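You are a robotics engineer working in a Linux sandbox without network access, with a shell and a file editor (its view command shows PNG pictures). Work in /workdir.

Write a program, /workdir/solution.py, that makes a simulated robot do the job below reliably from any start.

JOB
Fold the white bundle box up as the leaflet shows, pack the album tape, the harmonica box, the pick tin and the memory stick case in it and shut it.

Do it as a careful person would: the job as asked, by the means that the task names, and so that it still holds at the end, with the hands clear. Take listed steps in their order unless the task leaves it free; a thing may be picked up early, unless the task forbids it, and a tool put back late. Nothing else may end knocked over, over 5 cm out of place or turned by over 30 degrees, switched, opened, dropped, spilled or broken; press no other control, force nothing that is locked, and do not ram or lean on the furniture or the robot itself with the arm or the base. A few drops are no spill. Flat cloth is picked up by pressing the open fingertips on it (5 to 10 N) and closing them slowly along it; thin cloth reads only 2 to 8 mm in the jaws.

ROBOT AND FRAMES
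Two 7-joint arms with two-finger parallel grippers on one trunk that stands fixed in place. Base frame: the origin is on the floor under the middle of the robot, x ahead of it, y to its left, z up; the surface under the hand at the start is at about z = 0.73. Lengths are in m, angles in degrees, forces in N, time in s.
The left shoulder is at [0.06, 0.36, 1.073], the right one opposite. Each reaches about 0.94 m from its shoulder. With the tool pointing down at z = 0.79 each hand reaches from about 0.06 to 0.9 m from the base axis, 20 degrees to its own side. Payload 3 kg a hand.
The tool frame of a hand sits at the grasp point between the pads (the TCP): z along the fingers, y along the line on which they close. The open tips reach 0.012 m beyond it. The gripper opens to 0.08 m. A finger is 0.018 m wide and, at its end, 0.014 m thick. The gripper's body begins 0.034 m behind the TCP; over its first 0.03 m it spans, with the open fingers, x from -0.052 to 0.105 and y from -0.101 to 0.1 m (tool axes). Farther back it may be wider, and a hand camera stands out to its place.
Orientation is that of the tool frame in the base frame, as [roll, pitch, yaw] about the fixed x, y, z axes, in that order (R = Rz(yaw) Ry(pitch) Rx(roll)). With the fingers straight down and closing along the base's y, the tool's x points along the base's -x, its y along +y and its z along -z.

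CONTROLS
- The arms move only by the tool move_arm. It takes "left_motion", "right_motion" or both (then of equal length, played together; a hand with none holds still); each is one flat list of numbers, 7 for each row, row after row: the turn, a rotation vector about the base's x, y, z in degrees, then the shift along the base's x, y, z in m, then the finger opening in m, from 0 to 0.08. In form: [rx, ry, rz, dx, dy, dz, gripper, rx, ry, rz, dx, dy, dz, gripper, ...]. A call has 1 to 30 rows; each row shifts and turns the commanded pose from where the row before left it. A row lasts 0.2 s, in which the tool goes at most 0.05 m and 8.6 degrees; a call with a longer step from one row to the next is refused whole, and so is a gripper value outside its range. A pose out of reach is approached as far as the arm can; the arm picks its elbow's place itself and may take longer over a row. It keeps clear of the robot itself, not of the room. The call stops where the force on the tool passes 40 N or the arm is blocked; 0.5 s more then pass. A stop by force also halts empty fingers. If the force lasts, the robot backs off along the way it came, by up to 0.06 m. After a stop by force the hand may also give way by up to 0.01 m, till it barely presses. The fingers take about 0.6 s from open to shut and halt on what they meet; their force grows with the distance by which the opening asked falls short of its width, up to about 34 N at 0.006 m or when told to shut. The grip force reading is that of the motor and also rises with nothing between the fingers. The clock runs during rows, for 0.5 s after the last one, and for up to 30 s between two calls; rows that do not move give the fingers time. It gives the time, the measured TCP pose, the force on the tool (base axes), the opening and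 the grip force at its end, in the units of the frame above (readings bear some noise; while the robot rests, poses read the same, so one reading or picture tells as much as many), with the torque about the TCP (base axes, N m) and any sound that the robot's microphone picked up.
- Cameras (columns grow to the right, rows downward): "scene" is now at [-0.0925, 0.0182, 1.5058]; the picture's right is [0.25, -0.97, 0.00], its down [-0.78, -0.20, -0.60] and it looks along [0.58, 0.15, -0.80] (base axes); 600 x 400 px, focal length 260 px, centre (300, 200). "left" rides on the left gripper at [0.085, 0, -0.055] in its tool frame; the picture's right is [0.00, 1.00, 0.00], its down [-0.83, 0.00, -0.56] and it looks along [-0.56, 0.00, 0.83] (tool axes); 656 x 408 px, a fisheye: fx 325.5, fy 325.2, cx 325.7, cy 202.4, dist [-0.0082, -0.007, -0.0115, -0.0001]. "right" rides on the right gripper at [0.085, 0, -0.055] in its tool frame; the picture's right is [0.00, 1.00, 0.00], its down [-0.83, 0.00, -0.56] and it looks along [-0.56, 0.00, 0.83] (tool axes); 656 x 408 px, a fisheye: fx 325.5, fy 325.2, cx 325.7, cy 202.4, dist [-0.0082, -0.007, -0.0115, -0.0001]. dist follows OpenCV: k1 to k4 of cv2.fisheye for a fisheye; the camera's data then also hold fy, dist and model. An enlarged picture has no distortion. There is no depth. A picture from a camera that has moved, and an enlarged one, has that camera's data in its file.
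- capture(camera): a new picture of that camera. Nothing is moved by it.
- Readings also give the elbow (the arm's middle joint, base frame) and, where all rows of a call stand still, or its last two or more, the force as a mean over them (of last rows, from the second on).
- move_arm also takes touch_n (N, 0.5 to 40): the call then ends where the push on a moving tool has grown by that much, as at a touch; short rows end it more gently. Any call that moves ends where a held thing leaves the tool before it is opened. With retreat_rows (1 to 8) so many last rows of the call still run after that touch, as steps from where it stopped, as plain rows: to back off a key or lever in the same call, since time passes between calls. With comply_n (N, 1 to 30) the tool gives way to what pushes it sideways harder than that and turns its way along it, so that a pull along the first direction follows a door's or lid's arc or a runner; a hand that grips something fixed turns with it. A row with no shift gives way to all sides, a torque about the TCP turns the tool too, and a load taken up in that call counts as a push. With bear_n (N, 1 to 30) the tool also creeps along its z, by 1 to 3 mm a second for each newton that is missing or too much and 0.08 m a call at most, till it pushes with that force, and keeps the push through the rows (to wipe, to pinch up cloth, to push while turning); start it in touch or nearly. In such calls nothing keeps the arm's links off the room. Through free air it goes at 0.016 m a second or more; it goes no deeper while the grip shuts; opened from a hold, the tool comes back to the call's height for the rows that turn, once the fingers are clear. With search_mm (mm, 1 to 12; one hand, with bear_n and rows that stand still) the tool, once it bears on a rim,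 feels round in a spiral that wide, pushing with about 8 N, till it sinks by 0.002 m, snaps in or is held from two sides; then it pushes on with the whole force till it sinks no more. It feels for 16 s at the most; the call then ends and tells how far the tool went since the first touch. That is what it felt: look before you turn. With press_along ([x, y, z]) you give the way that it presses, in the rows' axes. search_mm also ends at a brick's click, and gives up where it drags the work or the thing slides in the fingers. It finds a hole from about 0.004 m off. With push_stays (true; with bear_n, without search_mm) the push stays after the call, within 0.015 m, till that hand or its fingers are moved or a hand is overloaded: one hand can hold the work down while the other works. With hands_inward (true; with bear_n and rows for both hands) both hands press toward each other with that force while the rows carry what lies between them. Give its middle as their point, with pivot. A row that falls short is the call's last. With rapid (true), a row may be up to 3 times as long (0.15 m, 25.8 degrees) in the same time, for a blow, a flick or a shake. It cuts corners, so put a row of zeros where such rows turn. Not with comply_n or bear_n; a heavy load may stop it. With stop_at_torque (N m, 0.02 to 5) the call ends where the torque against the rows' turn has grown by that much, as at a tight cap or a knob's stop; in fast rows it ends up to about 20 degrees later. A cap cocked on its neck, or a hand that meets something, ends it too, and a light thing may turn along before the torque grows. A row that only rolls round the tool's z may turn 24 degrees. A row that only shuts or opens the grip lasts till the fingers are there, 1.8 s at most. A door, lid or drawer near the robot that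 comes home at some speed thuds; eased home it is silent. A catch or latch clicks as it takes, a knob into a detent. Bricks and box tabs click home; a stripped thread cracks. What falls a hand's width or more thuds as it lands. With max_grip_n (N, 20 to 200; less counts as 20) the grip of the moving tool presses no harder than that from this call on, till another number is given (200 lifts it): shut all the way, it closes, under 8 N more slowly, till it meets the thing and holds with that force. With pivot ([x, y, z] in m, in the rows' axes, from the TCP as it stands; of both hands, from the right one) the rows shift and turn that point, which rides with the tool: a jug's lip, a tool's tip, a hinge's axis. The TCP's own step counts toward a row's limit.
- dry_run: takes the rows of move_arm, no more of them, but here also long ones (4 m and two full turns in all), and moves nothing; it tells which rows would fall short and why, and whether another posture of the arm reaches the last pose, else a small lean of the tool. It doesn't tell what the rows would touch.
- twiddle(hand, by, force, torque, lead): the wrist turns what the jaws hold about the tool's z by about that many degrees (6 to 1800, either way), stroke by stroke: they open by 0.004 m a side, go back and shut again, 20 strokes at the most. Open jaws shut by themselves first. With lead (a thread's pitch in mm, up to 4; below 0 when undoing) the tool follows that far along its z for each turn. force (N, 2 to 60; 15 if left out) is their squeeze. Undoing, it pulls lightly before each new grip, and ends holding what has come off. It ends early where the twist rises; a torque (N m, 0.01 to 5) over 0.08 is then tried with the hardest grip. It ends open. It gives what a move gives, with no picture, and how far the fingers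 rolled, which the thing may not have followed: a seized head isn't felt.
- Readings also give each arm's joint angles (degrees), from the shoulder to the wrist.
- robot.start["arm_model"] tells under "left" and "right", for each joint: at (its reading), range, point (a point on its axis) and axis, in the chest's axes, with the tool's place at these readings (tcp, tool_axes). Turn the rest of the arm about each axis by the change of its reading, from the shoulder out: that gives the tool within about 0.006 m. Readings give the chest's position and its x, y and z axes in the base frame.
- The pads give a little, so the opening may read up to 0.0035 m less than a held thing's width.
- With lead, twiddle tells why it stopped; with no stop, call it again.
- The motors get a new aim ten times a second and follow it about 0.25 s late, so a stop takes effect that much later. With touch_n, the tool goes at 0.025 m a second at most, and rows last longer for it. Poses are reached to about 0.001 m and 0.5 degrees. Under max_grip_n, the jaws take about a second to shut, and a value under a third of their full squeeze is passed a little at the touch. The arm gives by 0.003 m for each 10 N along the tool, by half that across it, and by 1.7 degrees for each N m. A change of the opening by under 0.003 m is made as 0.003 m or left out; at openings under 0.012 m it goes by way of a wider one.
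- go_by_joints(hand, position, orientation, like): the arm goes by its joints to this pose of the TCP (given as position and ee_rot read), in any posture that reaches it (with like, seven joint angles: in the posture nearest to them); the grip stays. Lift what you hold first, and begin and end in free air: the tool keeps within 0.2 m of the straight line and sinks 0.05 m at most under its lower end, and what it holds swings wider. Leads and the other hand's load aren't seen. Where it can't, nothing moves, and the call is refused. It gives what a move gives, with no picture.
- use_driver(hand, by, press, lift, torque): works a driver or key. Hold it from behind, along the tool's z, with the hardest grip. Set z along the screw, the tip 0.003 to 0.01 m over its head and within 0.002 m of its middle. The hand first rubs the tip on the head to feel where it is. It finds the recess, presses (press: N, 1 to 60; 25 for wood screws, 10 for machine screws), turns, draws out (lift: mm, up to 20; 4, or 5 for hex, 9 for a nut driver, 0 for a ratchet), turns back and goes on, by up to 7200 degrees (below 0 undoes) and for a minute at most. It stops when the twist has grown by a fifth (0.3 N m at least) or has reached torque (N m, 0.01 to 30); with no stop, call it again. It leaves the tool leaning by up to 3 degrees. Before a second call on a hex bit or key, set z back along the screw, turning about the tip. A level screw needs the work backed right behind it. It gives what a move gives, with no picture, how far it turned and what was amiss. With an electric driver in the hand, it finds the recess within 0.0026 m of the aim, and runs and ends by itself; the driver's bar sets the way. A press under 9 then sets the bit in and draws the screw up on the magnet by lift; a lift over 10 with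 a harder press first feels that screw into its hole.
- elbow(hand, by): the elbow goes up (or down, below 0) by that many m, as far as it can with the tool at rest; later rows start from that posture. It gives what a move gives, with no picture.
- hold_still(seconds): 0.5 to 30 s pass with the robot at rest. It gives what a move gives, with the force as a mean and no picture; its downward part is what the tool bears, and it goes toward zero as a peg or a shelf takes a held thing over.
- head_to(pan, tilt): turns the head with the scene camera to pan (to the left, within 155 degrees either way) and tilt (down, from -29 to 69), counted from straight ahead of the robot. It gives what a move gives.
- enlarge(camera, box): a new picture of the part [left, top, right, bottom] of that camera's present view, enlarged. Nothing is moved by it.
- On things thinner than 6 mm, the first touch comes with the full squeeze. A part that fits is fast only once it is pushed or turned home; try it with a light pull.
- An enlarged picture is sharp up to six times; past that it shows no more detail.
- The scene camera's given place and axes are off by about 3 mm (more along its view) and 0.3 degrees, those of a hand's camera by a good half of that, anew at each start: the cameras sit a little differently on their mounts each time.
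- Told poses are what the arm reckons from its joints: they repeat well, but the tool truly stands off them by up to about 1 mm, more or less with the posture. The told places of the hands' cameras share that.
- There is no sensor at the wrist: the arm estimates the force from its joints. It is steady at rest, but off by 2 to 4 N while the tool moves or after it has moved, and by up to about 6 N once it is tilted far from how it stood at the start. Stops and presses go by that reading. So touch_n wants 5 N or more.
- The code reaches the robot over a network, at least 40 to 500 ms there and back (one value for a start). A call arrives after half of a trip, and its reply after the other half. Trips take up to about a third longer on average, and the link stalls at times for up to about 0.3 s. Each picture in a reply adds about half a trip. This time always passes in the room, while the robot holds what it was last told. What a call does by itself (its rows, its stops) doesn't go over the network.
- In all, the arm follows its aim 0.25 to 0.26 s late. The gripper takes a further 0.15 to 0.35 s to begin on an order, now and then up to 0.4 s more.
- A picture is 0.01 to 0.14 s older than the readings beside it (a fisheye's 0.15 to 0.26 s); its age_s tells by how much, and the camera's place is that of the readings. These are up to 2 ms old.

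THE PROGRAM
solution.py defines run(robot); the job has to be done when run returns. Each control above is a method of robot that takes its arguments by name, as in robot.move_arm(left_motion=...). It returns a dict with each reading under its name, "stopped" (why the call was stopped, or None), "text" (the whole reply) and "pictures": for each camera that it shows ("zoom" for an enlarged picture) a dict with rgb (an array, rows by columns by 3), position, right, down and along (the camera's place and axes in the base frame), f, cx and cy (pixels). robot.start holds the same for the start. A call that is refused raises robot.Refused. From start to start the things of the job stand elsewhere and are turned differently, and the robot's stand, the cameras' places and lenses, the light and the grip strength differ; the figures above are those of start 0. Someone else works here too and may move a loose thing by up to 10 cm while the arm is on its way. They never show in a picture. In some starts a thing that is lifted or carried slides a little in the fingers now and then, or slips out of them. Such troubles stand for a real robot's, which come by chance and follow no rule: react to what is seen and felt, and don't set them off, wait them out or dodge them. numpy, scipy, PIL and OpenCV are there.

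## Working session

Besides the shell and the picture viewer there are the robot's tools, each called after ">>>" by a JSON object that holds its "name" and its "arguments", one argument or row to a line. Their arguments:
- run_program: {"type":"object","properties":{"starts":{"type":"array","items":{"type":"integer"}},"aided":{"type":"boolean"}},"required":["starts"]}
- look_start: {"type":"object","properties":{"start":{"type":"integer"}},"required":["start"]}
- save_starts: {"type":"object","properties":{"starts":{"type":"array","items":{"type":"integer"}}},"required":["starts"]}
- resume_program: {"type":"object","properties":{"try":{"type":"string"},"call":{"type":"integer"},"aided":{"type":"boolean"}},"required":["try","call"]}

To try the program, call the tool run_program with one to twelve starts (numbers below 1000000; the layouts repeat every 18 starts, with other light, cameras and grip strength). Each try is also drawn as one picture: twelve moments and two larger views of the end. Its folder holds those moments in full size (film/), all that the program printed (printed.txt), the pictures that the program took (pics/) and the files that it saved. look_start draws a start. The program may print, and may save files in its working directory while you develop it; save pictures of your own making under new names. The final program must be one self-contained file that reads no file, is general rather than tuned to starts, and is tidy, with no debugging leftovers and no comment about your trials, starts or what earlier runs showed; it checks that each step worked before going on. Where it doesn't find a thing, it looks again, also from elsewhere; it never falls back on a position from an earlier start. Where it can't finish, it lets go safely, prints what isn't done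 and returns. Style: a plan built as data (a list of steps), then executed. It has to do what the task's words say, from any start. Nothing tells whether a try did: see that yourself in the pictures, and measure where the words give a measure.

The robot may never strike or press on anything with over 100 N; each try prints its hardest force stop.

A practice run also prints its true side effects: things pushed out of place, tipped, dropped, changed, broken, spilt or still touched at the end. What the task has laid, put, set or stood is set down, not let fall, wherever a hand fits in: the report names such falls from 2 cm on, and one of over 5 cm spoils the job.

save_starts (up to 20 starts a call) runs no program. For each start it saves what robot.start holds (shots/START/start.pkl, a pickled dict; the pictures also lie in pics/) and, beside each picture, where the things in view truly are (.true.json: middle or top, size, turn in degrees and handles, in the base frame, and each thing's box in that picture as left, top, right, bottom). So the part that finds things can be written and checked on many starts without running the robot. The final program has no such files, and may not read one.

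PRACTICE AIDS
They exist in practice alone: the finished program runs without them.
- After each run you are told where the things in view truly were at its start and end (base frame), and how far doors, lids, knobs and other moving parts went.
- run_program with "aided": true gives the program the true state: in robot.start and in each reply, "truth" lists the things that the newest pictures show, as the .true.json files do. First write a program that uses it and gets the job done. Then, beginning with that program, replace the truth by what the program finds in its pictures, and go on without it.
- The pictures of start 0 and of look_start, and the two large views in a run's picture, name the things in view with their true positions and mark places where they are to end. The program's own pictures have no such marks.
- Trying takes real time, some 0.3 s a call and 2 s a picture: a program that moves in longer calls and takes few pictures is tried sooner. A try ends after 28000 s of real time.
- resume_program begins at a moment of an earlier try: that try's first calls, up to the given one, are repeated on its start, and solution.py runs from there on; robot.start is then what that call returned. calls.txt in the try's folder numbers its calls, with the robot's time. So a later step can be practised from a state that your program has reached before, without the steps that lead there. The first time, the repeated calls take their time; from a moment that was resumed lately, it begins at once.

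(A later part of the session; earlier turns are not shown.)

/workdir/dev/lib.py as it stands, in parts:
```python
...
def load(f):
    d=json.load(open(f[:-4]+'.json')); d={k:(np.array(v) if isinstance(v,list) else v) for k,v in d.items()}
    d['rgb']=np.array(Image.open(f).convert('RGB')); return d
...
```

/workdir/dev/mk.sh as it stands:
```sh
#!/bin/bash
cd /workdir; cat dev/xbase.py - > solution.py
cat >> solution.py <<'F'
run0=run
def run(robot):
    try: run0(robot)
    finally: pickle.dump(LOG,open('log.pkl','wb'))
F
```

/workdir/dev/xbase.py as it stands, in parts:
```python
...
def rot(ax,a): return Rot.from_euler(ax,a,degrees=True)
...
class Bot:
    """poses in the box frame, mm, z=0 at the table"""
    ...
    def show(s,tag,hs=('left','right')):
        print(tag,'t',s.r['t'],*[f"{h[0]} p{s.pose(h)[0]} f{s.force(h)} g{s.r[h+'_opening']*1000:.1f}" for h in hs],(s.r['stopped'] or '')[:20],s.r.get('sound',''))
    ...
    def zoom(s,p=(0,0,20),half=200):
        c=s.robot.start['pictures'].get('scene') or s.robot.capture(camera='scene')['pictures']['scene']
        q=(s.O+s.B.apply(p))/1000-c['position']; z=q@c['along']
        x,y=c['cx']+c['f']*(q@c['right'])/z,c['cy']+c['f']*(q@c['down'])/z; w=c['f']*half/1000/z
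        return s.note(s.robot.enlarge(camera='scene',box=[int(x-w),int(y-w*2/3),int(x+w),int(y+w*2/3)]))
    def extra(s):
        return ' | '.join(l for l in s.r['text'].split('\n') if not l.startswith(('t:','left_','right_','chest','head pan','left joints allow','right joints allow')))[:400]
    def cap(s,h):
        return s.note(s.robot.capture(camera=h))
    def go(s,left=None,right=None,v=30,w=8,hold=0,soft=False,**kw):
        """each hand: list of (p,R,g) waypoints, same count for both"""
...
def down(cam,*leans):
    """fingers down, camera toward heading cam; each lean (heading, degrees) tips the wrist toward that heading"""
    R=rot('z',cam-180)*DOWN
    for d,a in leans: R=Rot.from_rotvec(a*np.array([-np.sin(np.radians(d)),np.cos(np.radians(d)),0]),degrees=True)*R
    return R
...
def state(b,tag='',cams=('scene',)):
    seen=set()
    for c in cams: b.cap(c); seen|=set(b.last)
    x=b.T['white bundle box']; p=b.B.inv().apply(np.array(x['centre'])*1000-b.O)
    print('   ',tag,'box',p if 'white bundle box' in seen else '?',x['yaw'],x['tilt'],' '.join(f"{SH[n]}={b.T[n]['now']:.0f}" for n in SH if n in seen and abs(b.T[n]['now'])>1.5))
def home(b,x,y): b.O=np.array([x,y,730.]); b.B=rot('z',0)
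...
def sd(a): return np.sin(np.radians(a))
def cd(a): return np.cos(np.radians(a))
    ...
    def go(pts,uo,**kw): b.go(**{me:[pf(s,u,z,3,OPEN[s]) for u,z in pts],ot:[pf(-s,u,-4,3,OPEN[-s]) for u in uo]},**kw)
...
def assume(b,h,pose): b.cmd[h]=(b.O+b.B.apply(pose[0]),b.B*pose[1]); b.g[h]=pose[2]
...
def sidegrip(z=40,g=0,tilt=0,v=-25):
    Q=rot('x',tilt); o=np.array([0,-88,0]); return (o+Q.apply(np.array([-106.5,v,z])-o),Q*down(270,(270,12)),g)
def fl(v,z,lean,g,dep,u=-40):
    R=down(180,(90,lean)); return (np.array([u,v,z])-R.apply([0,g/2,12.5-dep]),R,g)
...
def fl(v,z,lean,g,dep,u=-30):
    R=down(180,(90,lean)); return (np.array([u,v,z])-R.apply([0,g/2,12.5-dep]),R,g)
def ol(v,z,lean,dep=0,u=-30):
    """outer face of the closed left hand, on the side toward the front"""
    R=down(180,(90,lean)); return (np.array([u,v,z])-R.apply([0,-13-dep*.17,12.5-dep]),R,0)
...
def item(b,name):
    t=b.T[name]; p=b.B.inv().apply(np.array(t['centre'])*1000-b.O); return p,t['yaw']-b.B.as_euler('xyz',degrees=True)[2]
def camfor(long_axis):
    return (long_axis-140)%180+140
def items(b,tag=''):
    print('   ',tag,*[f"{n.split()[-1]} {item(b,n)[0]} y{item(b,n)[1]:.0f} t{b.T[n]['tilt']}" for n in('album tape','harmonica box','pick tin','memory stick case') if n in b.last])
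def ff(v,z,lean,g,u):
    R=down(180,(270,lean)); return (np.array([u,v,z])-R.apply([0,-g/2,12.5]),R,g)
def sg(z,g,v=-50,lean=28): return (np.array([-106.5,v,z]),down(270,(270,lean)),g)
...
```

```bash
cd /workdir; cat >> dev/xbase.py <<'F'
def pinch(a,tw=113,g=0,back=0):
    r=214-3*min(1,a/50); return fl(86.5+r*cd(a)+(43+back)*cd(tw),1.5+r*sd(a)+(43+back)*sd(tw),90-tw,g,16)
def pack(b):
    b.go(right=[((0,-230,170),down(180),45)]); b.cap('right'); b.cap('scene'); items(b)
    p,y=item(b,'album tape'); R=down(camfor(y)); top=9+69
    b.go(right=[((p[0],p[1],150),R,45),((p[0],p[1],top-20+12.5),R,45)]); b.go(right=[(None,None,10)],hold=3); b.show('grip',('right',))
    U=-39; vf=5
    def lay(h,lean,g=10):
        R=down(180,(270,lean)); return (np.array([U,vf,3+h])-R.apply([0,-8.5,12.5+49]),R,g)
    b.go(right=[((p[0],p[1],140),R,10),lay(70,0),lay(12,21)],carrying=True); b.go(right=[lay(-.5,21)],v=4,hold=1,carrying=True); b.show('set',('right',))
    b.go(right=[lay(0,21,30),lay(0,21,50),lay(0,21,70)],hold=1); b.cap('right'); items(b,'open')
    b.go(right=[ff(-53,26,8,70,U)],v=4,w=3); b.show('down',('right',)); b.cap('right'); items(b)
    b.go(right=[((U,-10,90),down(180),70),((U,65,90),down(180),0),((U,65,27),down(180),0)]); b.go(right=[((U,31,25),down(180),0)],v=6); b.show('pushed',('right',)); b.go(right=[((U,36,110),down(180),40)]); b.cap('right'); items(b); state(b)
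    for name,w,off,tz,goal,cam in(('harmonica box',34,0,12,(-39,55),180),('pick tin',50,None,8,(48,48),205),('memory stick case',38,90,8,(59,-28),180)):
        p,y=item(b,name); R=down(200 if off is None else camfor(y+off)); z=9+tz+12.5
        b.go(right=[((p[0],p[1],110),R,w+22),((p[0],p[1],z+15),R,w+22)]); b.go(right=[((p[0],p[1],z),R,w+22)],v=8); b.go(right=[(None,None,w-8)],hold=3)
        Q=down(cam)
        b.go(right=[((p[0],p[1],95),R,w-8),((*goal,95),Q,w-8),((*goal,z+6),Q,w-8)],v=25,carrying=True); b.go(right=[((*goal,z-6),Q,w-8)],v=4,hold=1,carrying=True); b.show('set',('right',))
        b.go(right=[(None,None,w+6)],hold=2); b.go(right=[((*goal,110),Q,w+6)],v=15); b.cap('right'); items(b); state(b)
F
dev/mk.sh <<'F'
def run(robot):
    b=Bot(robot); home(b,500,9); b.B=rot('z',5); b.g={'left':0,'right':0}; assume(b,'right',sidegrip(36,0))
    b.go(left=[pinch(a) for a in(10,25,40,52)],v=14,hold=1); b.show('lift'); state(b,'',('left','scene'))
    b.go(left=[pinch(35),pinch(24,100),pinch(24,100,20),pinch(24,95,40,35)],v=14,hold=1); b.show('rel'); state(b,'',('left','scene'))
    b.go(left=[ol(350,150,20,22),ol(335,50,33,22),ol(296,52,33,22)]); b.show('under'); state(b,'',('left','scene'))
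    b.go(left=[ol(86.5+215*cd(a),1.5+215*sd(a),33,22) for a in (20,35,50,65,80,92,102)],v=16,hold=1); b.show('up'); state(b,'',('left','scene'))
    b.go(left=[ol(86.5+215*cd(a),1.5+215*sd(a),33,22) for a in(80,60,45)]+[ol(300,160,33,22),ol(300,260,0,22)],v=25); state(b,'rel',('left','scene'))
    b.go(right=[sidegrip(40,30),sidegrip(130,30)]); state(b)
    pack(b)
    b.go(right=[sg(110,24)]); state(b,'',('right','scene')); b.zoom((0,80,40),250)
F
```

```text
(no output)
```

>>> {"name": "resume_program", "arguments": {
  "try": "072_start13",
  "call": 259,
  "aided": true
}}

```text
start 13: the program ran to its end; ended at 493 s after 65 calls; force stops 0; side effects: none; picture: runs/076_start13/film.png
truly, at the start (base frame, m): white bundle box middle [0.508, 0.153, 0.731], turned 32.0 degrees; album tape middle [0.606, -0.227, 0.773], turned -92.0 degrees; white bundle box inside top [0.507, 0.154, 0.733], turned 32.0 degrees; harmonica box middle [0.516, -0.224, 0.751], turned -92.0 degrees; pick tin middle [0.432, -0.172, 0.748], turned -92.0 degrees; memory stick case middle [0.43, -0.267, 0.747], turned -92.0 degrees; white bundle box right side middle [0.621, 0.222, 0.731], turned to 0.0 degrees (shut 90.0, open 0.0); white bundle box right back ear middle [0.562, 0.317, 0.731], turned to 0.0 degrees (shut 90.0, open 0.0); box leaflet middle [0.804, 0.138, 0.863], turned -90.0 degrees; white bundle box right front ear middle [0.68, 0.127, 0.731], turned to -0.0 degrees (shut 90.0, open 0.0); white bundle box back wall middle [0.449, 0.249, 0.731], turned to -0.0 degrees (shut 90.0, open 0.0); white bundle box front wall middle [0.567, 0.057, 0.731], turned to -0.0 degrees (shut 90.0, open 0.0); white bundle box wall top middle [0.582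, 0.033, 0.731], turned to -0.0 degrees (shut 90.0, open 0.0); white bundle box right lid wing middle [0.495, 0.406, 0.731], turned to 0.0 degrees (shut 90.0, open 0.0); bundle goods board middle [0.511, -0.224, 0.742], turned -92.0 degrees; white bundle box inner wall middle [0.597, 0.009, 0.731], turned to -0.0 degrees (shut 90.0, open 0.0)
truly, at the end (base frame, m): white bundle box middle [0.499, 0.011, 0.731], turned 5.0 degrees; album tape middle [0.458, -0.007, 0.741], turned -175.0 degrees; white bundle box inside top [0.499, 0.013, 0.733], turned 5.0 degrees; harmonica box middle [0.451, 0.065, 0.745], turned -175.0 degrees; pick tin middle [0.542, 0.065, 0.742], turned -88.0 degrees; memory stick case middle [0.561, -0.008, 0.741], turned -86.0 degrees; white bundle box left side middle [0.393, 0.001, 0.757], turned to 90.0 degrees (shut 90.0, open 0.0); white bundle box left front ear middle [0.43, -0.079, 0.757], turned to 89.6 degrees (shut 90.0, open 0.0); white bundle box lid flap middle [0.476, 0.266, 0.88], turned to 57.6 degrees (shut 90.0, open 0.0); white bundle box wall top middle [0.507, -0.072, 0.783], turned to 83.4 degrees (shut 90.0, open 0.0); white bundle box inner wall middle [0.507, -0.069, 0.758], turned to 95.7 degrees (shut 90.0, open 0.0); white bundle box front wall middle [0.507, -0.076, 0.757], turned to 89.5 degrees (shut 90.0, open 0.0); white bundle box left back ear middle [0.414, 0.089, 0.757], turned to 85.3 degrees (shut 90.0, open 0.0); white bundle box back wall middle [0.49, 0.119, 0.744], turned to 30.4 degrees (shut 90.0, open 0.0); white bundle box lid middle [0.482, 0.205, 0.808], turned to 8.1 degrees (shut 90.0, open 0.0); white bundle box left lid wing middle [0.38, 0.186, 0.826], turned to 86.6 degrees (shut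 90.0, open 0.0)
truly, parts that move: white bundle box right side turns from 90 (shut) to 0 (open) degrees: 0 at the start, 0 to 89.1 on the way, 88.9 at the end; white bundle box right back ear turns from 90 (shut) to 0 (open) degrees: 0 at the start, 0 to 89.6 on the way, 86.3 at the end; white bundle box right front ear turns from 90 (shut) to 0 (open) degrees: -0 at the start, -0 to 89.6 on the way, 89.6 at the end; white bundle box back wall turns from 90 (shut) to 0 (open) degrees: -0 at the start, -1.8 to 89.8 on the way, 30.4 at the end; white bundle box front wall turns from 90 (shut) to 0 (open) degrees: -0 at the start, -0 to 89.5 on the way, 89.5 at the end; white bundle box wall top turns from 90 (shut) to 0 (open) degrees: -0 at the start, -0 to 83.4 on the way, 83.4 at the end; white bundle box right lid wing turns from 90 (shut) to 0 (open) degrees: 0 at the start, 0 to 92.3 on the way, 92.1 at the end; white bundle box inner wall turns from 90 (shut) to 0 (open) degrees: -0 at the start, -0 to 95.7 on the way, 95.7 at the end
[ 6.4 12.   3. ] g0.0 r p[-105.5  -25.1   40.6] f[-2.5 -4.5 10. ] g2.5  
     box [-0.1 -1.   2. ] 5.0 0 ls=90 rfe=90 lbe=86 fw=90 wt=83 iw=96 bw=5 lid=8 lw=87 rw=92 flap=77
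up t 401.8 l p[-29.4  50.1 194.9] f[ 1.6  4.9 -0.4] g0.0 r p[-105.2  -24.3   40.5] f[-3.5 -2.  12.3] g2.5  
     box [ 1.  -0.1  2. ] 4.0 0 ls=90 rs=89 lbe=90 rbe=90 fw=90 wt=83 iw=96 bw=90 lid=22 lw=87 rw=92 flap=58
    rel box [1.1 0.9 1. ] 5.0 0 ls=90 lfe=90 lbe=86 rbe=86 fw=90 wt=83 iw=96 bw=35 lid=9 lw=87 flap=58
     box [1.1 0.9 1. ] 5.0 0 ls=90 lfe=90 lbe=86 fw=90 wt=83 iw=96 bw=35 lid=9 lw=87 flap=58
     tape [  85.  -244.3   43. ] y-97 t90 box [  -4.4 -233.5   21. ] y-97 t0 tin [ -83.5 -174.4   18. ] y-97 t0 case [ -93.8 -268.8   17. ] y-97 t0
grip t 419.6 r p[  84.8 -242.3   70.3] f[ 0.1 -0.3  0.4] g16.8  
set t 425.6 r p[-39.2  -7.1  63.3] f[-1.8 -2.6 -0.9] g16.8  
    open tape [-42.   -9.4  34. ] y-180 t47 box [  -4.4 -233.5   21. ] y-97 t0 tin [ -83.5 -174.4   18. ] y-97 t0 case [ -93.8 -268.8   17. ] y-97 t0
down t 430.2 r p[-38.6 -17.7  43. ] f[ 0.  -0.8  0.5] g69.7  
     tape [-42.7  -6.3  11. ] y-180 t0 box [  -4.4 -233.5   21. ] y-97 t0 tin [ -83.5 -174.4   18. ] y-97 t0 case [ -93.8 -268.8   17. ] y-97 t0
pushed t 435.0 r p[-39.3  34.   25.6] f[-0.8 -1.8  0.5] g0.0  
     tape [-42.2 -12.4  11. ] y-180 t0 box [  -4.4 -233.5   21. ] y-97 t0 tin [ -83.5 -174.4   18. ] y-97 t0 case [ -93.8 -268.8   17. ] y-97 t0
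     box [1.1 0.9 1. ] 5.0 0 ls=90 lfe=90 lbe=85 rbe=86 fw=90 wt=83 iw=96 bw=34 lw=87 flap=58
set t 450.6 r p[-38.5  58.4  27.5] f[-1.2 -0.8 -1.2] g33.4  
     tape [-43.2 -12.3  11. ] y-180 t0 box [-43.9  60.1  15. ] y-180 t0 tin [ -83.5 -174.4   18. ] y-97 t0 case [ -93.8 -268.8   17. ] y-97 t0
     box [-0.8  2.1  1. ] 5.0 0 ls=90 lfe=90 lbe=85 rbe=86 wt=83 iw=96 bw=30 lid=8 lw=87 flap=58
set t 466.8 r p[48.3 51.7 23.4] f[ 0.5 -0.5  0.1] g48.5  
     tape [-43.2 -12.3  11. ] y-180 t0 box [-43.9  60.1  15. ] y-180 t0 tin [46.7 52.1 12. ] y-93 t0 case [ -93.8 -268.8   17. ] y-97 t0
     box [-0.8  2.1  1. ] 5.0 0 rs=89 lbe=85 rbe=86 fw=90 wt=83 iw=96 bw=30 lid=8 rw=92 flap=58
set t 484.2 r p[ 58.  -23.7  23.6] f[-1.  -0.5  0.8] g37.0  
     tape [-43.2 -12.3  11. ] y-180 t0 box [-43.9  60.1  15. ] y-180 t0 tin [46.7 52.1 12. ] y-93 t0 case [ 59.3 -22.3  11. ] y-91 t0
     box [-0.8  2.1  1. ] 5.0 0 ls=90 rs=89 lfe=90 lbe=85 rbe=86 fw=90 wt=83 iw=96 bw=30 flap=58
     box [-0.8  2.1  1. ] 5.0 0 ls=90 lfe=90 lbe=85 fw=90 wt=83 iw=96 bw=30 lid=8 lw=87 flap=58
```

```bash
cd /workdir; cat >> dev/xbase.py <<'F'
def fo(v,z,lean,dep=0,u=0,corner=13):
    """front finger of the open left hand; corner 13: outer, 0: pad side"""
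    R=down(180,(90,lean)); return (np.array([u,v,z])-R.apply([0,-40-corner-dep*.17,12.5-dep]),R,80)
def lidq(ph,s,lean=33):
    return fo(86.5-s*sd(ph)+1.5*cd(ph),52.5+s*cd(ph)+1.5*sd(ph),lean,0,0,13 if lean<90-ph else 0)
def clampl(eps,va=92,za=40,n=0):
    lam=min(np.arange(0,45,.25),key=lambda l: abs(za+80*sd(l)+n-54-(va-2-va+80*cd(l))*np.tan(np.radians(eps))))
    return fl(va,za,lam,80,0,0)
def tuck(v,z,lean=15):
    R=down(270,(270,lean)); return (np.array([0,v,z])-R.apply([-9,0,12.5]),R,60)
F
dev/mk.sh <<'F'
def run(robot):
    b=Bot(robot); home(b,499,11); b.B=rot('z',5); b.g={'left':0,'right':24}
    b.go(right=[sg(110,24),sg(110,24),sg(44,24)],left=[fo(335,220,20,22),fo(335,110,33,22),fo(310,110,33,22)]); b.go(right=[sg(44,0)],hold=3); b.go(right=[sg(40,0)]); b.show('grip')
    b.go(left=[fo(86.5+215*cd(a),1.5+215*sd(a),33,22) for a in(32,50,65,80,90,100)],v=16,hold=1); b.show('up'); state(b,'',('left','scene'))
    b.go(left=[lidq(30,130),lidq(42,102)],v=10); b.show('42'); state(b,'',('left','scene'))
    b.go(right=[sg(42,20)],hold=2); b.go(right=[sg(80,20,-80),(np.array([-100,-190,110]),down(270,(270,20)),60),tuck(-170,80)],v=25); state(b,'off',('left','scene','right'))
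    b.go(left=[lidq(55,82,30),clampl(20,97),clampl(20)],v=6,w=3,hold=1); b.show('clamp'); state(b,'',('left','scene','right')); b.zoom((0,0,60),160)
    b.go(right=[tuck(-112,72)],v=15)
    for w in((-98,72),(-89,65),(-78,60),(-64,58)):
        b.go(right=[tuck(*w)],v=4); b.show(f'{w}'); state(b,'',('right','left'))
    b.zoom((0,0,60),160)
    b.go(left=[clampl(15),clampl(10)],v=3,w=1.5,hold=1); b.show('in'); state(b,'',('right','left'))
    b.go(right=[tuck(-100,62)],v=8); b.show('back'); state(b,'',('right','left'))
    b.go(left=[clampl(0),clampl(0,n=5)],v=3,w=1.5,hold=5); b.show('shut'); state(b,'',('right','left')); print(b.extra())
    p,R,g=clampl(0)
    b.go(left=[(p+(0,6,10),R,g),(p+(0,30,120),R,g)],right=[tuck(-110,70),tuck(-160,150)],v=15); state(b,'end',('left','scene','right'))
    b.robot.hold_still(seconds=20); state(b,'later',('left','scene','right')); b.zoom((0,0,60),160)
F
```

```text
(no output)
```

```bash
cd /workdir; tail -n 3 runs/076_start13/calls.txt
```

```text
322 492.1 s capture
323 492.4 s capture
324 492.8 s enlarge
```

>>> {"name": "resume_program", "arguments": {
  "try": "076_start13",
  "call": 324,
  "aided": true
}}

```text
start 13: the program ran to its end; ended at 565 s after 54 calls; force stops 0; side effects: none; picture: runs/077_start13/film.png
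truly, at the start (base frame, m): white bundle box middle [0.508, 0.153, 0.731], turned 32.0 degrees; album tape middle [0.606, -0.227, 0.773], turned -92.0 degrees; white bundle box inside top [0.507, 0.154, 0.733], turned 32.0 degrees; harmonica box middle [0.516, -0.224, 0.751], turned -92.0 degrees; pick tin middle [0.432, -0.172, 0.748], turned -92.0 degrees; memory stick case middle [0.43, -0.267, 0.747], turned -92.0 degrees; white bundle box right side middle [0.621, 0.222, 0.731], turned to 0.0 degrees (shut 90.0, open 0.0); white bundle box right back ear middle [0.562, 0.317, 0.731], turned to 0.0 degrees (shut 90.0, open 0.0); box leaflet middle [0.804, 0.138, 0.863], turned -90.0 degrees; white bundle box right front ear middle [0.68, 0.127, 0.731], turned to -0.0 degrees (shut 90.0, open 0.0); white bundle box back wall middle [0.449, 0.249, 0.731], turned to -0.0 degrees (shut 90.0, open 0.0); white bundle box front wall middle [0.567, 0.057, 0.731], turned to -0.0 degrees (shut 90.0, open 0.0); white bundle box wall top middle [0.582, 0.033, 0.731], turned to -0.0 degrees (shut 90.0, open 0.0); white bundle box right lid wing middle [0.495, 0.406, 0.731], turned to 0.0 degrees (shut 90.0, open 0.0); bundle goods board middle [0.511, -0.224, 0.742], turned -92.0 degrees; white bundle box inner wall middle [0.597, 0.009, 0.731], turned to -0.0 degrees (shut 90.0, open 0.0)
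truly, at the end (base frame, m): white bundle box wall top middle [0.508, -0.08, 0.783], turned to 83.4 degrees (shut 90.0, open 0.0); white bundle box back wall middle [0.492, 0.089, 0.757], turned to 90.1 degrees (shut 90.0, open 0.0); white bundle box front wall middle [0.508, -0.083, 0.757], turned to 89.5 degrees (shut 90.0, open 0.0); white bundle box inner wall middle [0.508, -0.076, 0.758], turned to 95.7 degrees (shut 90.0, open 0.0); white bundle box lid middle [0.5, 0.008, 0.779], turned to 92.2 degrees (shut 90.0, open 0.0); white bundle box lid flap middle [0.507, -0.073, 0.755], turned to 88.0 degrees (shut 90.0, open 0.0); bundle goods board middle [0.511, -0.224, 0.742], turned -92.0 degrees; white bundle box left back ear middle [0.415, 0.079, 0.757], turned to 89.7 degrees (shut 90.0, open 0.0); white bundle box left front ear middle [0.431, -0.087, 0.757], turned to 89.6 degrees (shut 90.0, open 0.0); white bundle box right lid wing middle [0.601, 0.015, 0.759], turned to 92.1 degrees (shut 90.0, open 0.0); white bundle box left lid wing middle [0.398, -0.004, 0.759], turned to 88.0 degrees (shut 90.0, open 0.0); white bundle box right side middle [0.607, 0.013, 0.757], turned to 89.5 degrees (shut 90.0, open 0.0); white bundle box left side middle [0.394, -0.007, 0.757], turned to 89.5 degrees (shut 90.0, open 0.0); box leaflet middle [0.804, 0.138, 0.863], turned -90.0 degrees
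truly, parts that move: white bundle box right side turns from 90 (shut) to 0 (open) degrees: 0 at the start, 0 to 89.5 on the way, 89.5 at the end; white bundle box right back ear turns from 90 (shut) to 0 (open) degrees: 0 at the start, 0 to 90.1 on the way, 89.5 at the end; white bundle box right front ear turns from 90 (shut) to 0 (open) degrees: -0 at the start, -0 to 89.6 on the way, 89.6 at the end; white bundle box back wall turns from 90 (shut) to 0 (open) degrees: -0 at the start, -0 to 90.5 on the way, 90.1 at the end; white bundle box front wall turns from 90 (shut) to 0 (open) degrees: -0 at the start, -0 to 89.5 on the way, 89.5 at the end; white bundle box wall top turns from 90 (shut) to 0 (open) degrees: -0 at the start, -0 to 83.4 on the way, 83.4 at the end; white bundle box right lid wing turns from 90 (shut) to 0 (open) degrees: 0 at the start, 0 to 92.2 on the way, 92.1 at the end; white bundle box inner wall turns from 90 (shut) to 0 (open) degrees: -0 at the start, -0 to 95.7 on the way, 95.7 at the end
-106.6  -49.9   44.3] f[-3.3 -2.7 14.6] g2.5  
up t 504.2 l p[  0.1  91.6 174.5] f[ 2.7  3.8 -1. ] g79.8 r p[-106.4  -49.7   44.1] f[-2.4  0.  12.1] g2.5  
     box [0. 0. 1.] 5.0 0 ls=90 lbe=90 fw=90 wt=83 iw=96 bw=90 lid=18 lw=87 rw=92 flap=58
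42 t 507.3 l p[  0.4  69.9 114.8] f[ 2.7  5.5 11.9] g80.0 r p[-106.3  -49.7   44. ] f[-1.9  0.2 10.5] g2.5  
     box [0. 0. 1.] 5.0 0 ls=90 lbe=90 rbe=90 fw=90 wt=83 iw=96 bw=90 lid=40 lw=86 rw=92
    off box [-0.1 -1.   1. ] 5.0 0 lbe=90 rbe=90 fw=90 wt=83 iw=96 bw=90 lid=40 lw=85 rw=92
clamp t 516.2 l p[ 0.7 62.7 70.6] f[2.9 2.1 2.9] g79.8 r p[   0.  -181.9   89.8] f[-0.9 -1.9  0.7] g59.6  
     box [-0.4 -5.   1. ] 5.0 0 lbe=90 rbe=90 fw=90 wt=83 iw=96 bw=90 lid=66 rw=92 flap=58
(-98, 72) t 521.0 l p[ 0.8 63.4 71.4] f[2.5 3.  3.8] g79.8 r p[   0.2 -109.8   81.5] f[-0.9 -3.   0.4] g59.6  
     box [-0.4 -5.   1. ] 5.0 0 rs=89 lfe=90 lbe=90 rbe=90 fw=90 wt=83 iw=96 bw=90 lid=66 lw=88 rw=92 flap=63
(-89, 65) t 523.0 l p[ 0.8 63.4 71.8] f[2.2 4.  4. ] g79.8 r p[   0.3 -101.    74.2] f[-0.7 -3.9 -0.8] g59.6  
     box [-0.4 -5.   1. ] 5.0 0 rs=89 lfe=90 lbe=90 rbe=90 fw=90 wt=83 iw=96 bw=90 lid=65 lw=88 rw=92 flap=79
(-78, 60) t 525.3 l p[ 1.1 63.1 72.1] f[1.4 5.  4.6] g79.8 r p[  0.2 -90.2  69.2] f[ 0.3 -4.7 -1.2] g59.8  
     box [ 0.6 -5.1  1. ] 5.0 0 rs=89 lfe=90 lbe=90 rbe=90 fw=90 wt=83 iw=96 bw=90 lid=65 lw=88 rw=92 flap=96
(-64, 58) t 527.5 l p[ 1.1 62.9 71.6] f[3.2 4.3 4.8] g79.8 r p[  0.  -76.7  67.1] f[-1.7 -4.7 -1.4] g59.6  
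     box [ 0.6 -5.1  1. ] 5.0 0 lfe=90 lbe=90 rbe=90 fw=90 wt=83 iw=96 bw=90 lid=66 lw=88 rw=92 flap=114
in t 531.2 l p[ 1.9 61.2 74.4] f[-1.3 15.9 19.5] g79.1 r p[  0.2 -80.2  64.5] f[ -1.1 -11.9  -7.6] g59.6  
     box [ 0.5 -6.1  1. ] 5.0 0 rs=89 lfe=90 lbe=90 rbe=90 fw=90 wt=83 iw=96 bw=90 lid=68 lw=88 rw=92 flap=114
back t 533.6 l p[ 1.  58.2 66.7] f[3.9 3.1 2.2] g79.8 r p[  -0.1 -111.7   71.7] f[-0.  -0.2  0. ] g59.6  
     box [ 0.3 -8.1  1. ] 5.0 0 ls=89 rs=89 lfe=90 lbe=90 fw=90 wt=83 iw=96 bw=88 lid=78 lw=88 rw=92 flap=94
shut t 538.1 l p[ 0.3 53.2 58.7] f[1.4 1.5 3.4] g79.8 r p[  -0.2 -111.9   71.8] f[-0.  -0.2 -0.2] g59.6  
     box [ 0.3 -8.1  1. ] 5.0 0 ls=90 rs=90 lfe=90 lbe=90 fw=90 wt=83 iw=96 bw=90 lid=92 lw=88 flap=88
stops so far: 1, the hardest at 42 N
    end box [ 0.3 -8.1  1. ] 5.0 0 ls=90 rs=90 lfe=90 lbe=90 fw=90 wt=83 iw=96 bw=90 lid=92 lw=88 flap=88
    later box [ 0.3 -8.1  1. ] 5.0 0 ls=90 rs=90 lfe=90 lbe=90 fw=90 wt=83 iw=96 bw=90 lid=92 lw=88 flap=88
```

```bash
cd /workdir; cat dev/lib.py dev/rect18.py dev/chk.py dev/kin.py dev/gaps.py; ls shots/0 shots/0/pics; cat shots/0/pics/000_left.json
```

```text
import json,numpy as np,cv2
from PIL import Image
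def load(f):
    d=json.load(open(f[:-4]+'.json')); d={k:(np.array(v) if isinstance(v,list) else v) for k,v in d.items()}
    d['rgb']=np.array(Image.open(f).convert('RGB')); return d
def project(pic,P):
    Q=(np.asarray(P)-pic['position'])@np.array([pic['right'],pic['down'],pic['along']]).T
    x,y,z=Q[...,0],Q[...,1],Q[...,2]
    if pic.get('model')=='fisheye':
        r=np.hypot(x,y)+1e-12; t=np.arctan2(r,z); k=pic['dist']
        td=t*(1+k[0]*t**2+k[1]*t**4+k[2]*t**6+k[3]*t**8)
        return np.stack([pic['cx']+pic['f']*td*x/r,pic['cy']+pic['fy']*td*y/r],-1)
    return np.stack([pic['cx']+pic['f']*x/z,pic['cy']+pic.get('fy',pic['f'])*y/z],-1)
import sys; sys.path.insert(0,'dev')
from lib import *
from PIL import ImageDraw
W=Image.new('RGB',(1800,1680))
for i in range(18):
    p=load(f'shots/{i}/pics/000_scene.png')
    X,Y=np.meshgrid(0.85-np.arange(280)*0.0025,0.75-np.arange(500)*0.0025,indexing='ij')
    uv=project(p,np.stack([X,Y,np.full_like(X,0.73)],-1)).astype(np.float32)
    im=Image.fromarray(cv2.remap(p['rgb'],uv[...,0],uv[...,1],cv2.INTER_CUBIC)).resize((600,280),Image.LANCZOS) if 0 else Image.fromarray(cv2.remap(p['rgb'],uv[...,0],uv[...,1],cv2.INTER_CUBIC))
    d=ImageDraw.Draw(im)
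    for x in (0.2,0.3,0.4,0.7,0.8): d.line([(0,(0.85-x)/0.0025),(500,(0.85-x)/0.0025)],fill=(255,255,0)); d.text((2,(0.85-x)/0.0025),str(x))
    for y in (0,0.3,0.6): d.line([((0.75-y)/0.0025,0),((0.75-y)/0.0025,280)],fill=(0,255,255))
    d.text((470,3),str(i),fill=(255,0,0))
    W.paste(im,((i%3)*510,(i//3)*280))
W.crop((0,0,1530,1680)).save('/tmp/a.png')
import sys; sys.path.insert(0,'/workdir/dev')
from kin import *
from xbase import *
PL=[(425,275),(450,190),(490,80),(535,310),(560,255),(530,150)]
Q0={'left':[-70,40,80,140,-15,45,0],'right':[35,25,15,115,0,45,-40]}
def solve(h,pose,O,B,sw):
    p=O+B.apply(pose[0]); R=(B*pose[1]).as_matrix(); best=None
    for j in(0,-120,100):
        q,n=ik(h,p,R,Q0[h][:6]+[j],sw)
        if best is None or n<best[1]: best=(q,n)
        if n<.5: break
    return best
def check(name,L,Rr,swl=40,swr=0,yaw=0,pl=PL,verbose=False):
    out=[]
    for x,y in pl:
        O=np.array([x,y,730.]); B=rot('z',yaw)
        ql,nl=solve('left',L,O,B,swl); qr,nr=solve('right',Rr,O,B,swr)
        g=gap(spheres('left',ql,L[2]),spheres('right',qr,Rr[2]))
        m=[min(np.min(q-np.array(M[h]['range'])[:,0]),np.min(np.array(M[h]['range'])[:,1]-q)) for h,q in(('left',ql),('right',qr))]
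        out.append(f"{g[0]}{':'+g[1]+'-'+g[2] if g[0]<30 else ''}"+(' L!' if nl>.5 else f' l{m[0]:.0f}' if m[0]<12 else '')+(' R!' if nr>.5 else f' r{m[1]:.0f}' if m[1]<12 or qr[3]<45 else ''))
        if verbose: print(np.round(ql),np.round(qr))
    print(name.ljust(22),' | '.join(out))
import pickle,numpy as np
from scipy.spatial.transform import Rotation as Rot
M=pickle.load(open('/workdir/shots/0/start.pkl','rb'))['arm_model']
CH=np.array([0,0,1073.1])
def rod(a,t):
    K=np.array([[0,-a[2],a[1]],[a[2],0,-a[0]],[-a[1],a[0],0]]); return np.eye(3)+np.sin(t)*K+(1-np.cos(t))*K@K
PT={h:np.array(M[h]['point'])*1000+CH for h in M}; AX={h:np.array(M[h]['axis'])/np.linalg.norm(M[h]['axis'],axis=1)[:,None] for h in M}
def fk(h,q):
    R=np.eye(3); t=np.zeros(3); P=[];A=[]
    for i in range(7):
        P.append(R@PT[h][i]+t); A.append(R@AX[h][i])
        Q=rod(AX[h][i],np.radians(q[i]-M[h]['at'][i])); t=t+R@(PT[h][i]-Q@PT[h][i]); R=R@Q
    return np.array(P),np.array(A),R@(np.array(M[h]['tcp'])*1000+CH)+t,R@np.array(M[h]['tool_axes']).T
def swivel(h,q):
    P,A,p,R=fk(h,q); w=P[5]-P[0]; w/=np.linalg.norm(w); e=P[3]-P[0]; e-=w*(e@w); up=np.array([0,0,1.])-w*w[2]; up/=np.linalg.norm(up)
    return np.degrees(np.arctan2(e@np.cross(up,w),e@up))   # + = elbow to the left
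def seg(a,b,r,n=None):
    n=n or max(2,int(np.linalg.norm(b-a)/20)+1); return np.c_[np.linspace(a,b,n),np.full(n,r)]
def hand_spheres(p,R,g=40):
    T=lambda x,y,z: p+R@np.array([x,y,z],float)
    S={'body':np.vstack([seg(T(0,-82,-54),T(0,82,-54),20)]+[seg(T(x,-80,-80),T(x,80,-80),22) for x in(-9,9)]),
       'fingers':np.vstack([np.vstack([seg(T(0,s*(g/2+7),4),T(0,s*(g/2+7),-6),8.5),seg(T(0,s*(g/2+9),-10),T(0,s*(g/2+15),-30),11)]) for s in(-1,1)]),
       'cam':np.vstack([seg(T(85,0,-57),T(85,0,-60),25),seg(T(85,0,-80),T(40,0,-100),14)]),
       'box':seg(T(-36,-15,-62),T(-36,15,-62),17),
       'l7':seg(T(0,0,-130),T(0,0,-250),47),'grip':seg(T(30,0,-132),T(62,0,-132),26)}
    return S
def spheres(h,q,g=40,side=-1):
    P,A,p,R=fk(h,q); S=hand_spheres(p,R,g); w=P[5]; a=A[5]*side; f=A[4]; f=f*np.sign(f@(P[3]-w))
    S['l6']=seg(w,P[6],48)
    S['wrist']=seg(w-a*5,w+a*75,50)
    S['fore']=np.vstack([seg(w+f*200,w+f*384,58),seg(w+a*75,w+f*200+a*60,40)])
    S['elbow']=seg(P[3]-A[3]*60,P[3]+A[3]*60,62)
    S['upper']=seg(P[0],P[2],62)
    S['sh']=seg(P[0]-A[1]*60,P[0]+A[1]*60,66)
    S['base']=np.vstack([seg(P[0],P[0]-(0,0,200),66),seg(P[0]-(20,0,280),P[0]-(60,0,280),90)])
    return S
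def gap(S,T):
    best=(1e9,)
    for a in S:
        for b in T:
            d=(np.linalg.norm(S[a][:,None,:3]-T[b][None,:,:3],axis=2)-S[a][:,None,3]-T[b][None,:,3]).min()
            if d<best[0]: best=(round(d),a,b)
    return best
def ik(h,p,R,q0,sw=None,it=60):
    """nearest solution (least-norm steps); with sw the swivel is held"""
    q=np.array(q0,float); lo,hi=np.array(M[h]['range']).T
    for _ in range(it):
        P,A,t,Q=fk(h,q); e=np.r_[p-t,200*Rot.from_matrix(R@Q.T).as_rotvec()]
        J=np.vstack([np.cross(A,t-P).T,200*A.T])
        if sw is not None:
            s=swivel(h,q); J=np.vstack([J,[200*(swivel(h,q+np.eye(7)[i]*.01)-s)/.01 for i in range(7)]]); e=np.r_[e,200*np.radians(sw-s)]
        n=np.linalg.norm(e)
        if n<.05: break
        q=np.clip(q+np.degrees(J.T@np.linalg.solve(J@J.T+30*np.eye(len(e)),e*min(1,60/n))),lo,hi)
    return q,n
import sys,glob; sys.path.insert(0,'/workdir/dev')
from kin import *
np.set_printoptions(precision=0,suppress=True,linewidth=200)
run=sorted(glob.glob('/workdir/runs/*'+(sys.argv[1]+'_*' if len(sys.argv)>1 else '')))[-1]; last=None
for r in pickle.load(open(run+'/log.pkl','rb')):
    ql,qr=np.array(r['left_joint angles']),np.array(r['right_joint angles'])
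    g=gap(spheres('left',ql,r['left_opening']*1000),spheres('right',qr,r['right_opening']*1000))
    if g!=last and (g[0]<35 or last is None): print(r['t'],g,'sw',round(swivel('left',ql)),round(swivel('right',qr)),ql,qr)
    last=g
print('end',r['t'],'sw',round(swivel('left',ql)),round(swivel('right',qr)),ql,qr)
shots/0:
pics
start.pkl

shots/0/pics:
000_left.json
000_left.png
000_left.true.json
000_right.json
000_right.png
000_right.true.json
000_scene.json
000_scene.png
000_scene.true.json
{"position": [0.4735, 0.3187, 1.0489], "right": [0.0002, 1.0, -0.0023], "down": [0.826, 0.001, 0.5638], "along": [0.5638, -0.002, -0.826], "f": 325.5, "cx": 325.7, "cy": 202.4, "fy": 325.2, "dist": [-0.0082, -0.007, -0.0115, -0.0001], "model": "fisheye", "age_s": 0.213}
```

```bash
cd /workdir; for r in 029 036 038 053 054 055 056 059 065 066; do echo "== $r"; f=$(ls -d runs/${r}_*)/solution.py; awk '/^def run\(robot\)/{c++} c==1' $f | grep -v '^run0' | cut -c1-330; done
```

```text
== 029
def run(robot):
    b=Bot(robot); b.frame()
    drag(b,-30,0); carry(b,480,140)
    b.go(left=[far(5,-1)],right=[near(5,-1)],v=2,hold=1); b.show('pre')
    for c,z,c2,z2 in [(5,16,5,5),(13,20,7,5),(21,33,6,5),(30,45,4,3)]:
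        b.go(left=[far(c,z)],right=[near(c2,z2)],v=2,hold=1); b.show(f'{c},{z}'); state(b,'',('left',))
    b.go(left=[far(42,47,5),far(53,45,10)],v=3,hold=1); b.show('90'); state(b,'',('left',)); print(b.extra())
    b.go(left=[far(68,41,15),far(83,32,20)],v=3,hold=1); b.show('135'); state(b,'',('left',))
    b.zoom()
== 036
def run(robot):
    b=Bot(robot); home(b,480,140); b.g={'left':80,'right':50}
    crack(b,1); crack(b,-1)
== 038
def run(robot):
    b=Bot(robot); home(b,483,140); b.g={'left':80,'right':50}
    b.go(left=[pf(1,165,100)],right=[pf(-1,165,100)])
    both(b,[(170,100,4,60),(168,15,4,60)]); both(b,[(165,3,4,60)],v=5)
    both(b,[(152,3,4,60)],v=3,hold=1); b.show('clamp'); state(b,'',('left',))
    for th,N in((28,15),(40,12),(55,9),(70,7),(90,6),(110,6),(125,6),(133,6)):
        both(b,[sweep(th,N)+(4,60)],v=4,hold=1); b.show(f'th{th}'); state(b,'',('left',))
    b.zoom((0,0,20),220)
    b.robot.hold_still(seconds=5)
    both(b,[sweep(110,0)+(4,60),(125,42,4,60),(135,42,4,60),(135,100,4,60)],v=8); state(b,'rel',('left','scene'))
== 053
def run(robot):
    b=Bot(robot); home(b,483,140.5); b.g={'left':60,'right':60}
    b.go(left=[tip((60,170,140),down(180),None,80)],right=[tip((-60,-120,140),down(180),None,80)])
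    byj(b,'left',tip((0,130,120),HL,None,80),15); byj(b,'right',tip((0,-100,120),HR,None,80),-10)
    press(b,'right',0,-50,HR,22); b.show('hold')
    ear(b,'left',-1,1,168); ear(b,'left',1,1,168)
    palm_on(b)
    ear(b,'right',-1,-1,156); ear(b,'right',1,-1,156)
    b.frame()
    b.go(right=[trail(-200,85,45,3),trail(-200,8,45,3)]); b.go(right=[trail(-199,-.5,45,3)],v=3)
    for w in((-188.7,-.5,45,3),(-188.3,5,45,12),(-186.2,12,45,22),(-180.3,25,45,25),(-174.8,36,45,25),(-161,55,45,25),(-140,70,45,20)):
        b.go(right=[trail(*w)],v=3,w=4,hold=1); b.show(f'{w}'); state(b,'',('right',))
== 054
def run(robot):
    b=Bot(robot); home(b,483,140.5); b.g={'left':30,'right':36}
    assume(b,'left',palm(-1,43,0,30)); home(b,487,141)
    E=lambda *a,**k: earp(1,-1,*a,**k)
    b.go(right=[E(80,30,8),E(80,17,4)]); b.go(right=[E(ph) for ph in (100,120,140,160)],v=9,hold=5); state(b,'',('right',))
    b.go(right=[E(140),E(115),E(90),E(80,30,6),E(80,85,12)],v=25); state(b,'rel',('right',))
    b.go(right=[trail(-200,85,45,3),trail(-200,8,45,3)]); b.go(right=[trail(-199,-.5,45,3)],v=3)
    for w in((-188.7,-.5,45,3),(-188.3,5,45,12),(-186.2,12,45,22),(-180.3,23,45,27),(-174,28,45,30),(-166,31,45,30),(-156,34,45,30),(-145,40,45,25),(-130,50,45,20),(-112,58,45,15)):
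        b.go(right=[trail(*w)],v=3,w=4,hold=1); b.show(f'{w}'); state(b,'',('right',))
    b.go(right=[trail(-135,60,45,15),trail(-160,75,45,10),trail(-165,85,0,10)]); state(b,'rel',('right',))
== 055
def run(robot):
    b=Bot(robot); home(b,483,140.5); b.g={'left':30,'right':36}
    assume(b,'left',palm(-1,43,0,30)); home(b,487,141)
    b.go(right=[trail(-200,85,80,3),trail(-200,8,80,3)]); b.go(right=[trail(-199,-.5,80,3)],v=3)
    b.go(right=[trail(*w) for w in((-188,-.5,80,3),(-186,12,80,3),(-179.5,24,80,3),(-170,33,80,3))],v=3,w=4,hold=1); b.show('bite'); state(b,'',('right',))
    b.go(right=[trail(*w) for w in((-186,24,80,3),(-200,10,80,8),(-200,2.5,80,10))],v=6,hold=1); b.show('rel'); state(b,'',('right',))
    for w in((-190,3,80,12),(-186,8,80,20),(-181,18,80,25),(-172,32,80,28),(-155,48,80,28),(-130,62,70,20),(-108,68,45,10)):
        b.go(right=[trail(*w)],v=4,w=4,hold=1); b.show(f'{w}'); state(b,'',('right',))
    b.go(right=[trail(-150,75,45,10),trail(-170,100,30,10),lead(-170,100,0,10)]); state(b,'rel',('right',))
== 056
def run(robot):
    b=Bot(robot); home(b,483,140.5); b.g={'left':30,'right':0}
    assume(b,'left',palm(-1,43,0,30)); home(b,488,142.3); b.B=rot('z',.6)
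    b.go(right=[lead(-180,95,0,10),lead(-180,55,0,15)])
    b.go(right=[lead(-150,60,0,18),lead(-122,68,0,20),lead(-95,75,20,20)],v=8,hold=1); state(b,'',('right',))
    for w in((-78,76,30,20),(-66,73,30,20),(-55.5,66,30,20),(-61.5,52,28,15,0),(-62,40,27,8,0),(-66,29,23,3,0),(-72,20,17,0,0),(-77,16,12,0,0),(-79.5,14,7,0,0),(-79.5,8,7,0,0),(-79.5,4,7,0,0)):
        b.go(right=[lead(*w)],v=4,w=5,hold=1,soft=True); b.show(f'{w}'); state(b,'',('right',)); print(b.extra())
    b.go(right=[lead(-68,6,30,0,0)],hold=2); b.go(right=[lead(-68,90,30,0,0)],hold=1,soft=True); state(b,'rel',('right',)); print(b.extra())
== 059
def run(robot):
    b=Bot(robot); home(b,483,140.5); b.g={'left':30,'right':30}
    assume(b,'left',palm(-1,43,0,30)); home(b,488,142.3); b.B=rot('z',.6); assume(b,'right',lead(-55.5,66,30,20))
    def step(W,hold=1,v=4):
        b.go(right=[lead(*w) for w in W],v=v,w=5,hold=hold,soft=True); b.show(f'{W[-1]}'); state(b,'',('right',)); e=b.extra(); e and print(e)
    step([(-56,55,38,15,0),(-46,49,46,10,0),(-36,42,56,5,0)])
    step([(-39.7,26.7,52,0,0)])
    step([(-47.8,17,44,-2,0)])
    step([(-58,10.5,33,-3,0)])
    step([(-66,10,24,-3,0)])
    step([(-74,10.5,14,-1,0)],3)
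    step([(-80,11,6,1,0)],3)
    step([(-83,11,0,2,0)],3)
    step([(-83,10,0,0,0)],3)
    step([(-83,4,0,0,0)],3)
    step([(-83,-1,0,0,0)],3)
    step([(-83,8,0,0,0),(-76,8,14,0,0)],3)
    step([(-76,1,14,0,0)],3)
    step([(-76,12,14,0,0),(-68,12,30,0,0),(-68,90,30,0,0)],3,10)
    b.zoom((0,-70,30),130)
== 065
def run(robot):
    b=Bot(robot); home(b,534,171); b.B=rot('z',20); b.g={'left':30,'right':30}
    b.go(left=[(np.array([150,260,200]),None,46)])
    slide(b,555,215,35)
    V=205
    b.go(left=[pc(1,175,120,3.5,46,V,-20)]); b.go(right=[pc(-1,175,120,1.5,80,V,-20)]); print(b.r['left_joint angles'],b.r['right_joint angles'],swivel('left',b.r['left_joint angles']))
    crack(b,1,102,42.5,V,19,-20); crack(b,-1,102,42.5,V,19,-20)
    X=lambda s,u,z,t=4: xf(s,u,z,t,30,V+25)
    b.go(left=[pc(1,175,70,3.5,46,V,-20),X(1,165,70),X(1,165,40)],right=[pc(-1,175,70,3.5,46,V,-20),X(-1,165,70),X(-1,165,40)]); state(b,'',('scene','left')); b.frame()
    def sw(P,**kw): b.go(left=[X(1,*p) for p in P],right=[X(-1,*p) for p in P],**kw); b.show('sw'); state(b,'',('left','right'))
    sw([(155,2),(141,2)],v=8)
    sw([(*wsweep(th,N),4) for th,N in((25,12),(40,9))],v=4)
    sw([(*wsweep(th,N),4) for th,N in((55,7),(70,6),(90,5))],v=5)
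    sw([(*wsweep(th,N),t) for th,N,t in((105,5,7),(120,5,10))]+[(81,22,13),(81,12,13)],v=5)
    sw([(81,4,13)],v=3,hold=15)
    sw([(82,20,13),(90,35,13),(110,45,8),(130,60,4)],v=10)
    b.zoom((0,200,20),220)
== 066
def run(robot):
    b=Bot(robot); home(b,555,216); b.B=rot('z',35); b.g={'left':46,'right':30}
    V=210
    b.go(left=[pc(1,175,120,3.5,46,V,0)]); b.go(right=[pc(-1,175,120,1.5,80,V,-25)])
    crack(b,1,102,42.5,V,18,-25); crack(b,-1,102,42.5,V,18,-25)
    X=lambda s,u,z,t=4: xf(s,u,z,t,30,V+25)
    b.go(left=[pc(1,175,70,3.5,46,V,-20),X(1,165,70),X(1,165,40)],right=[pc(-1,175,70,3.5,46,V,-20),X(-1,165,70),X(-1,165,40)]); state(b,'',('scene','left')); b.frame()
    def sw(P,**kw): b.go(left=[X(1,*p) for p in P],right=[X(-1,*p) for p in P],**kw); b.show('sw'); state(b,'',('left','right'))
    sw([(155,2),(141,2)],v=8)
    sw([(*wsweep(th,N),4) for th,N in((25,12),(40,9))],v=4)
    sw([(*wsweep(th,N),4) for th,N in((55,7),(70,6),(90,5))],v=5)
    sw([(*wsweep(th,N),t) for th,N,t in((105,5,7),(120,5,10))]+[(81,22,13),(81,12,13)],v=5)
    sw([(81,4,13)],v=3,hold=15)
    sw([(82,20,13),(90,35,13),(110,45,8),(130,60,4)],v=10)
    b.zoom((0,200,20),220)
```

```bash
cd /workdir; python3 dev/rect18.py; python3 - <<'E'
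import json,glob,pickle,numpy as np
for i in range(18):
    T={}
    for f in glob.glob(f'shots/{i}/pics/*.true.json'):
        d=json.load(open(f))
        if isinstance(d,dict): d=d.get('things') or d.get('truth') or []
        for t in d: T[t['name']]=t
    g=lambda n: (np.round(np.array(T[n]['centre'][:2])*1000).astype(int).tolist(),T[n]['yaw']) if n in T else None
    s=pickle.load(open(f'shots/{i}/start.pkl','rb'))
    print(i,'box',g('white bundle box'),'board',g('bundle goods board'),'leaf',g('box leaflet'),'L',np.round(s['left_position'],2),'R',np.round(s['right_position'],2),s['head pan, tilt'],np.round(s['chest position'],3), T['white bundle box']['centre'][2] if 'white bundle box' in T else '')
E
```

```text
0 box ([558, 235], 19.0) board ([514, -93], -91.0) leaf None L [0.56 0.32 0.99] R [ 0.52 -0.15  0.99] [14.2, 53.3] [-0.     0.     1.073] 0.731
1 box ([453, 217], 16.0) board None leaf ([773, 246], -92.0) L [0.55 0.3  0.96] R [ 0.61 -0.26  1.07] [10.9, 55.8] [0.    0.    1.073] 0.731
2 box ([523, 122], -2.0) board ([497, -276], -99.0) leaf ([817, 106], -93.0) L [0.59 0.01 0.97] R [ 0.55 -0.36  0.98] [-12.0, 51.3] [-0.     0.     1.073] 0.731
3 box ([450, 168], 13.0) board ([502, -173], -84.0) leaf ([810, 226], -79.0) L [0.53 0.19 1.06] R [ 0.62 -0.27  0.97] [4.4, 54.2] [0.    0.    1.073] 0.731
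4 box ([462, 224], 17.0) board None leaf ([741, 329], -90.0) L [0.53 0.32 0.98] R [ 0.48 -0.19  1.06] [15.5, 55.5] [-0.     0.     1.073] 0.731
5 box ([489, 69], 6.0) board ([500, -258], 107.0) leaf None L [0.53 0.15 1.01] R [ 0.44 -0.27  0.97] [-9.5, 52.9] [ 0.    -0.     1.073] 0.731
6 box ([495, 185], 13.0) board ([497, -151], -86.0) leaf ([824, 193], -86.0) L [0.62 0.19 1.06] R [ 0.63 -0.25  1.07] [-1.8, 52.2] [-0.    -0.     1.073] 0.731
7 box ([458, 266], -11.0) board ([436, -98], -95.0) leaf ([748, 262], -91.0) L [0.51 0.33 1.01] R [ 0.5  -0.17  1.04] [10.4, 55.1] [-0.     0.     1.073] 0.731
8 box ([561, 267], -2.0) board ([560, -80], -173.0) leaf None L [0.56 0.25 1.03] R [ 0.6  -0.19  0.98] [10.2, 48.6] [ 0.    -0.     1.073] 0.731
9 box ([534, 239], 20.0) board ([538, -98], -95.0) leaf ([854, 328], -86.0) L [0.58 0.38 1.05] R [ 0.62 -0.17  1.06] [2.5, 50.4] [ 0.    -0.     1.073] 0.731
10 box ([561, 186], 27.0) board ([594, -125], -74.0) leaf None L [0.53 0.23 1.03] R [ 0.56 -0.25  0.98] [2.1, 49.3] [0.    0.    1.073] 0.731
11 box ([545, 122], 13.0) board ([528, -209], -105.0) leaf ([853, 147], -91.0) L [0.61 0.23 1.06] R [ 0.55 -0.35  1.07] [3.3, 51.9] [0.    0.    1.073] 0.731
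12 box ([576, 251], 30.0) board ([543, -131], -174.0) leaf None L [0.54 0.25 0.99] R [ 0.6  -0.17  0.98] [9.5, 48.8] [-0.    -0.     1.073] 0.731
13 box ([508, 153], 32.0) board ([511, -224], -92.0) leaf ([804, 138], -90.0) L [0.59 0.23 0.99] R [ 0.53 -0.31  1.06] [-0.5, 52.2] [-0.     0.     1.073] 0.731
14 box ([514, 218], 2.0) board ([545, -202], -87.0) leaf ([828, 206], -93.0) L [0.63 0.17 1.02] R [ 0.51 -0.3   1.01] [1.2, 50.1] [ 0.    -0.     1.073] 0.731
15 box ([521, 223], 8.0) board ([452, -122], -180.0) leaf ([803, 289], -94.0) L [0.58 0.29 0.99] R [ 0.51 -0.18  1.05] [-2.5, 53.1] [-0.     0.     1.073] 0.731
16 box ([446, 137], -15.0) board ([478, -200], -87.0) leaf ([827, 139], -87.0) L [0.63 0.14 1.01] R [ 0.46 -0.22  0.98] [-6.9, 55.0] [ 0.    -0.     1.073] 0.731
17 box ([559, 189], 19.0) board None leaf None L [0.55 0.21 0.97] R [ 0.52 -0.23  1.06] [5.1, 49.3] [ 0.    -0.     1.073] 0.731
```

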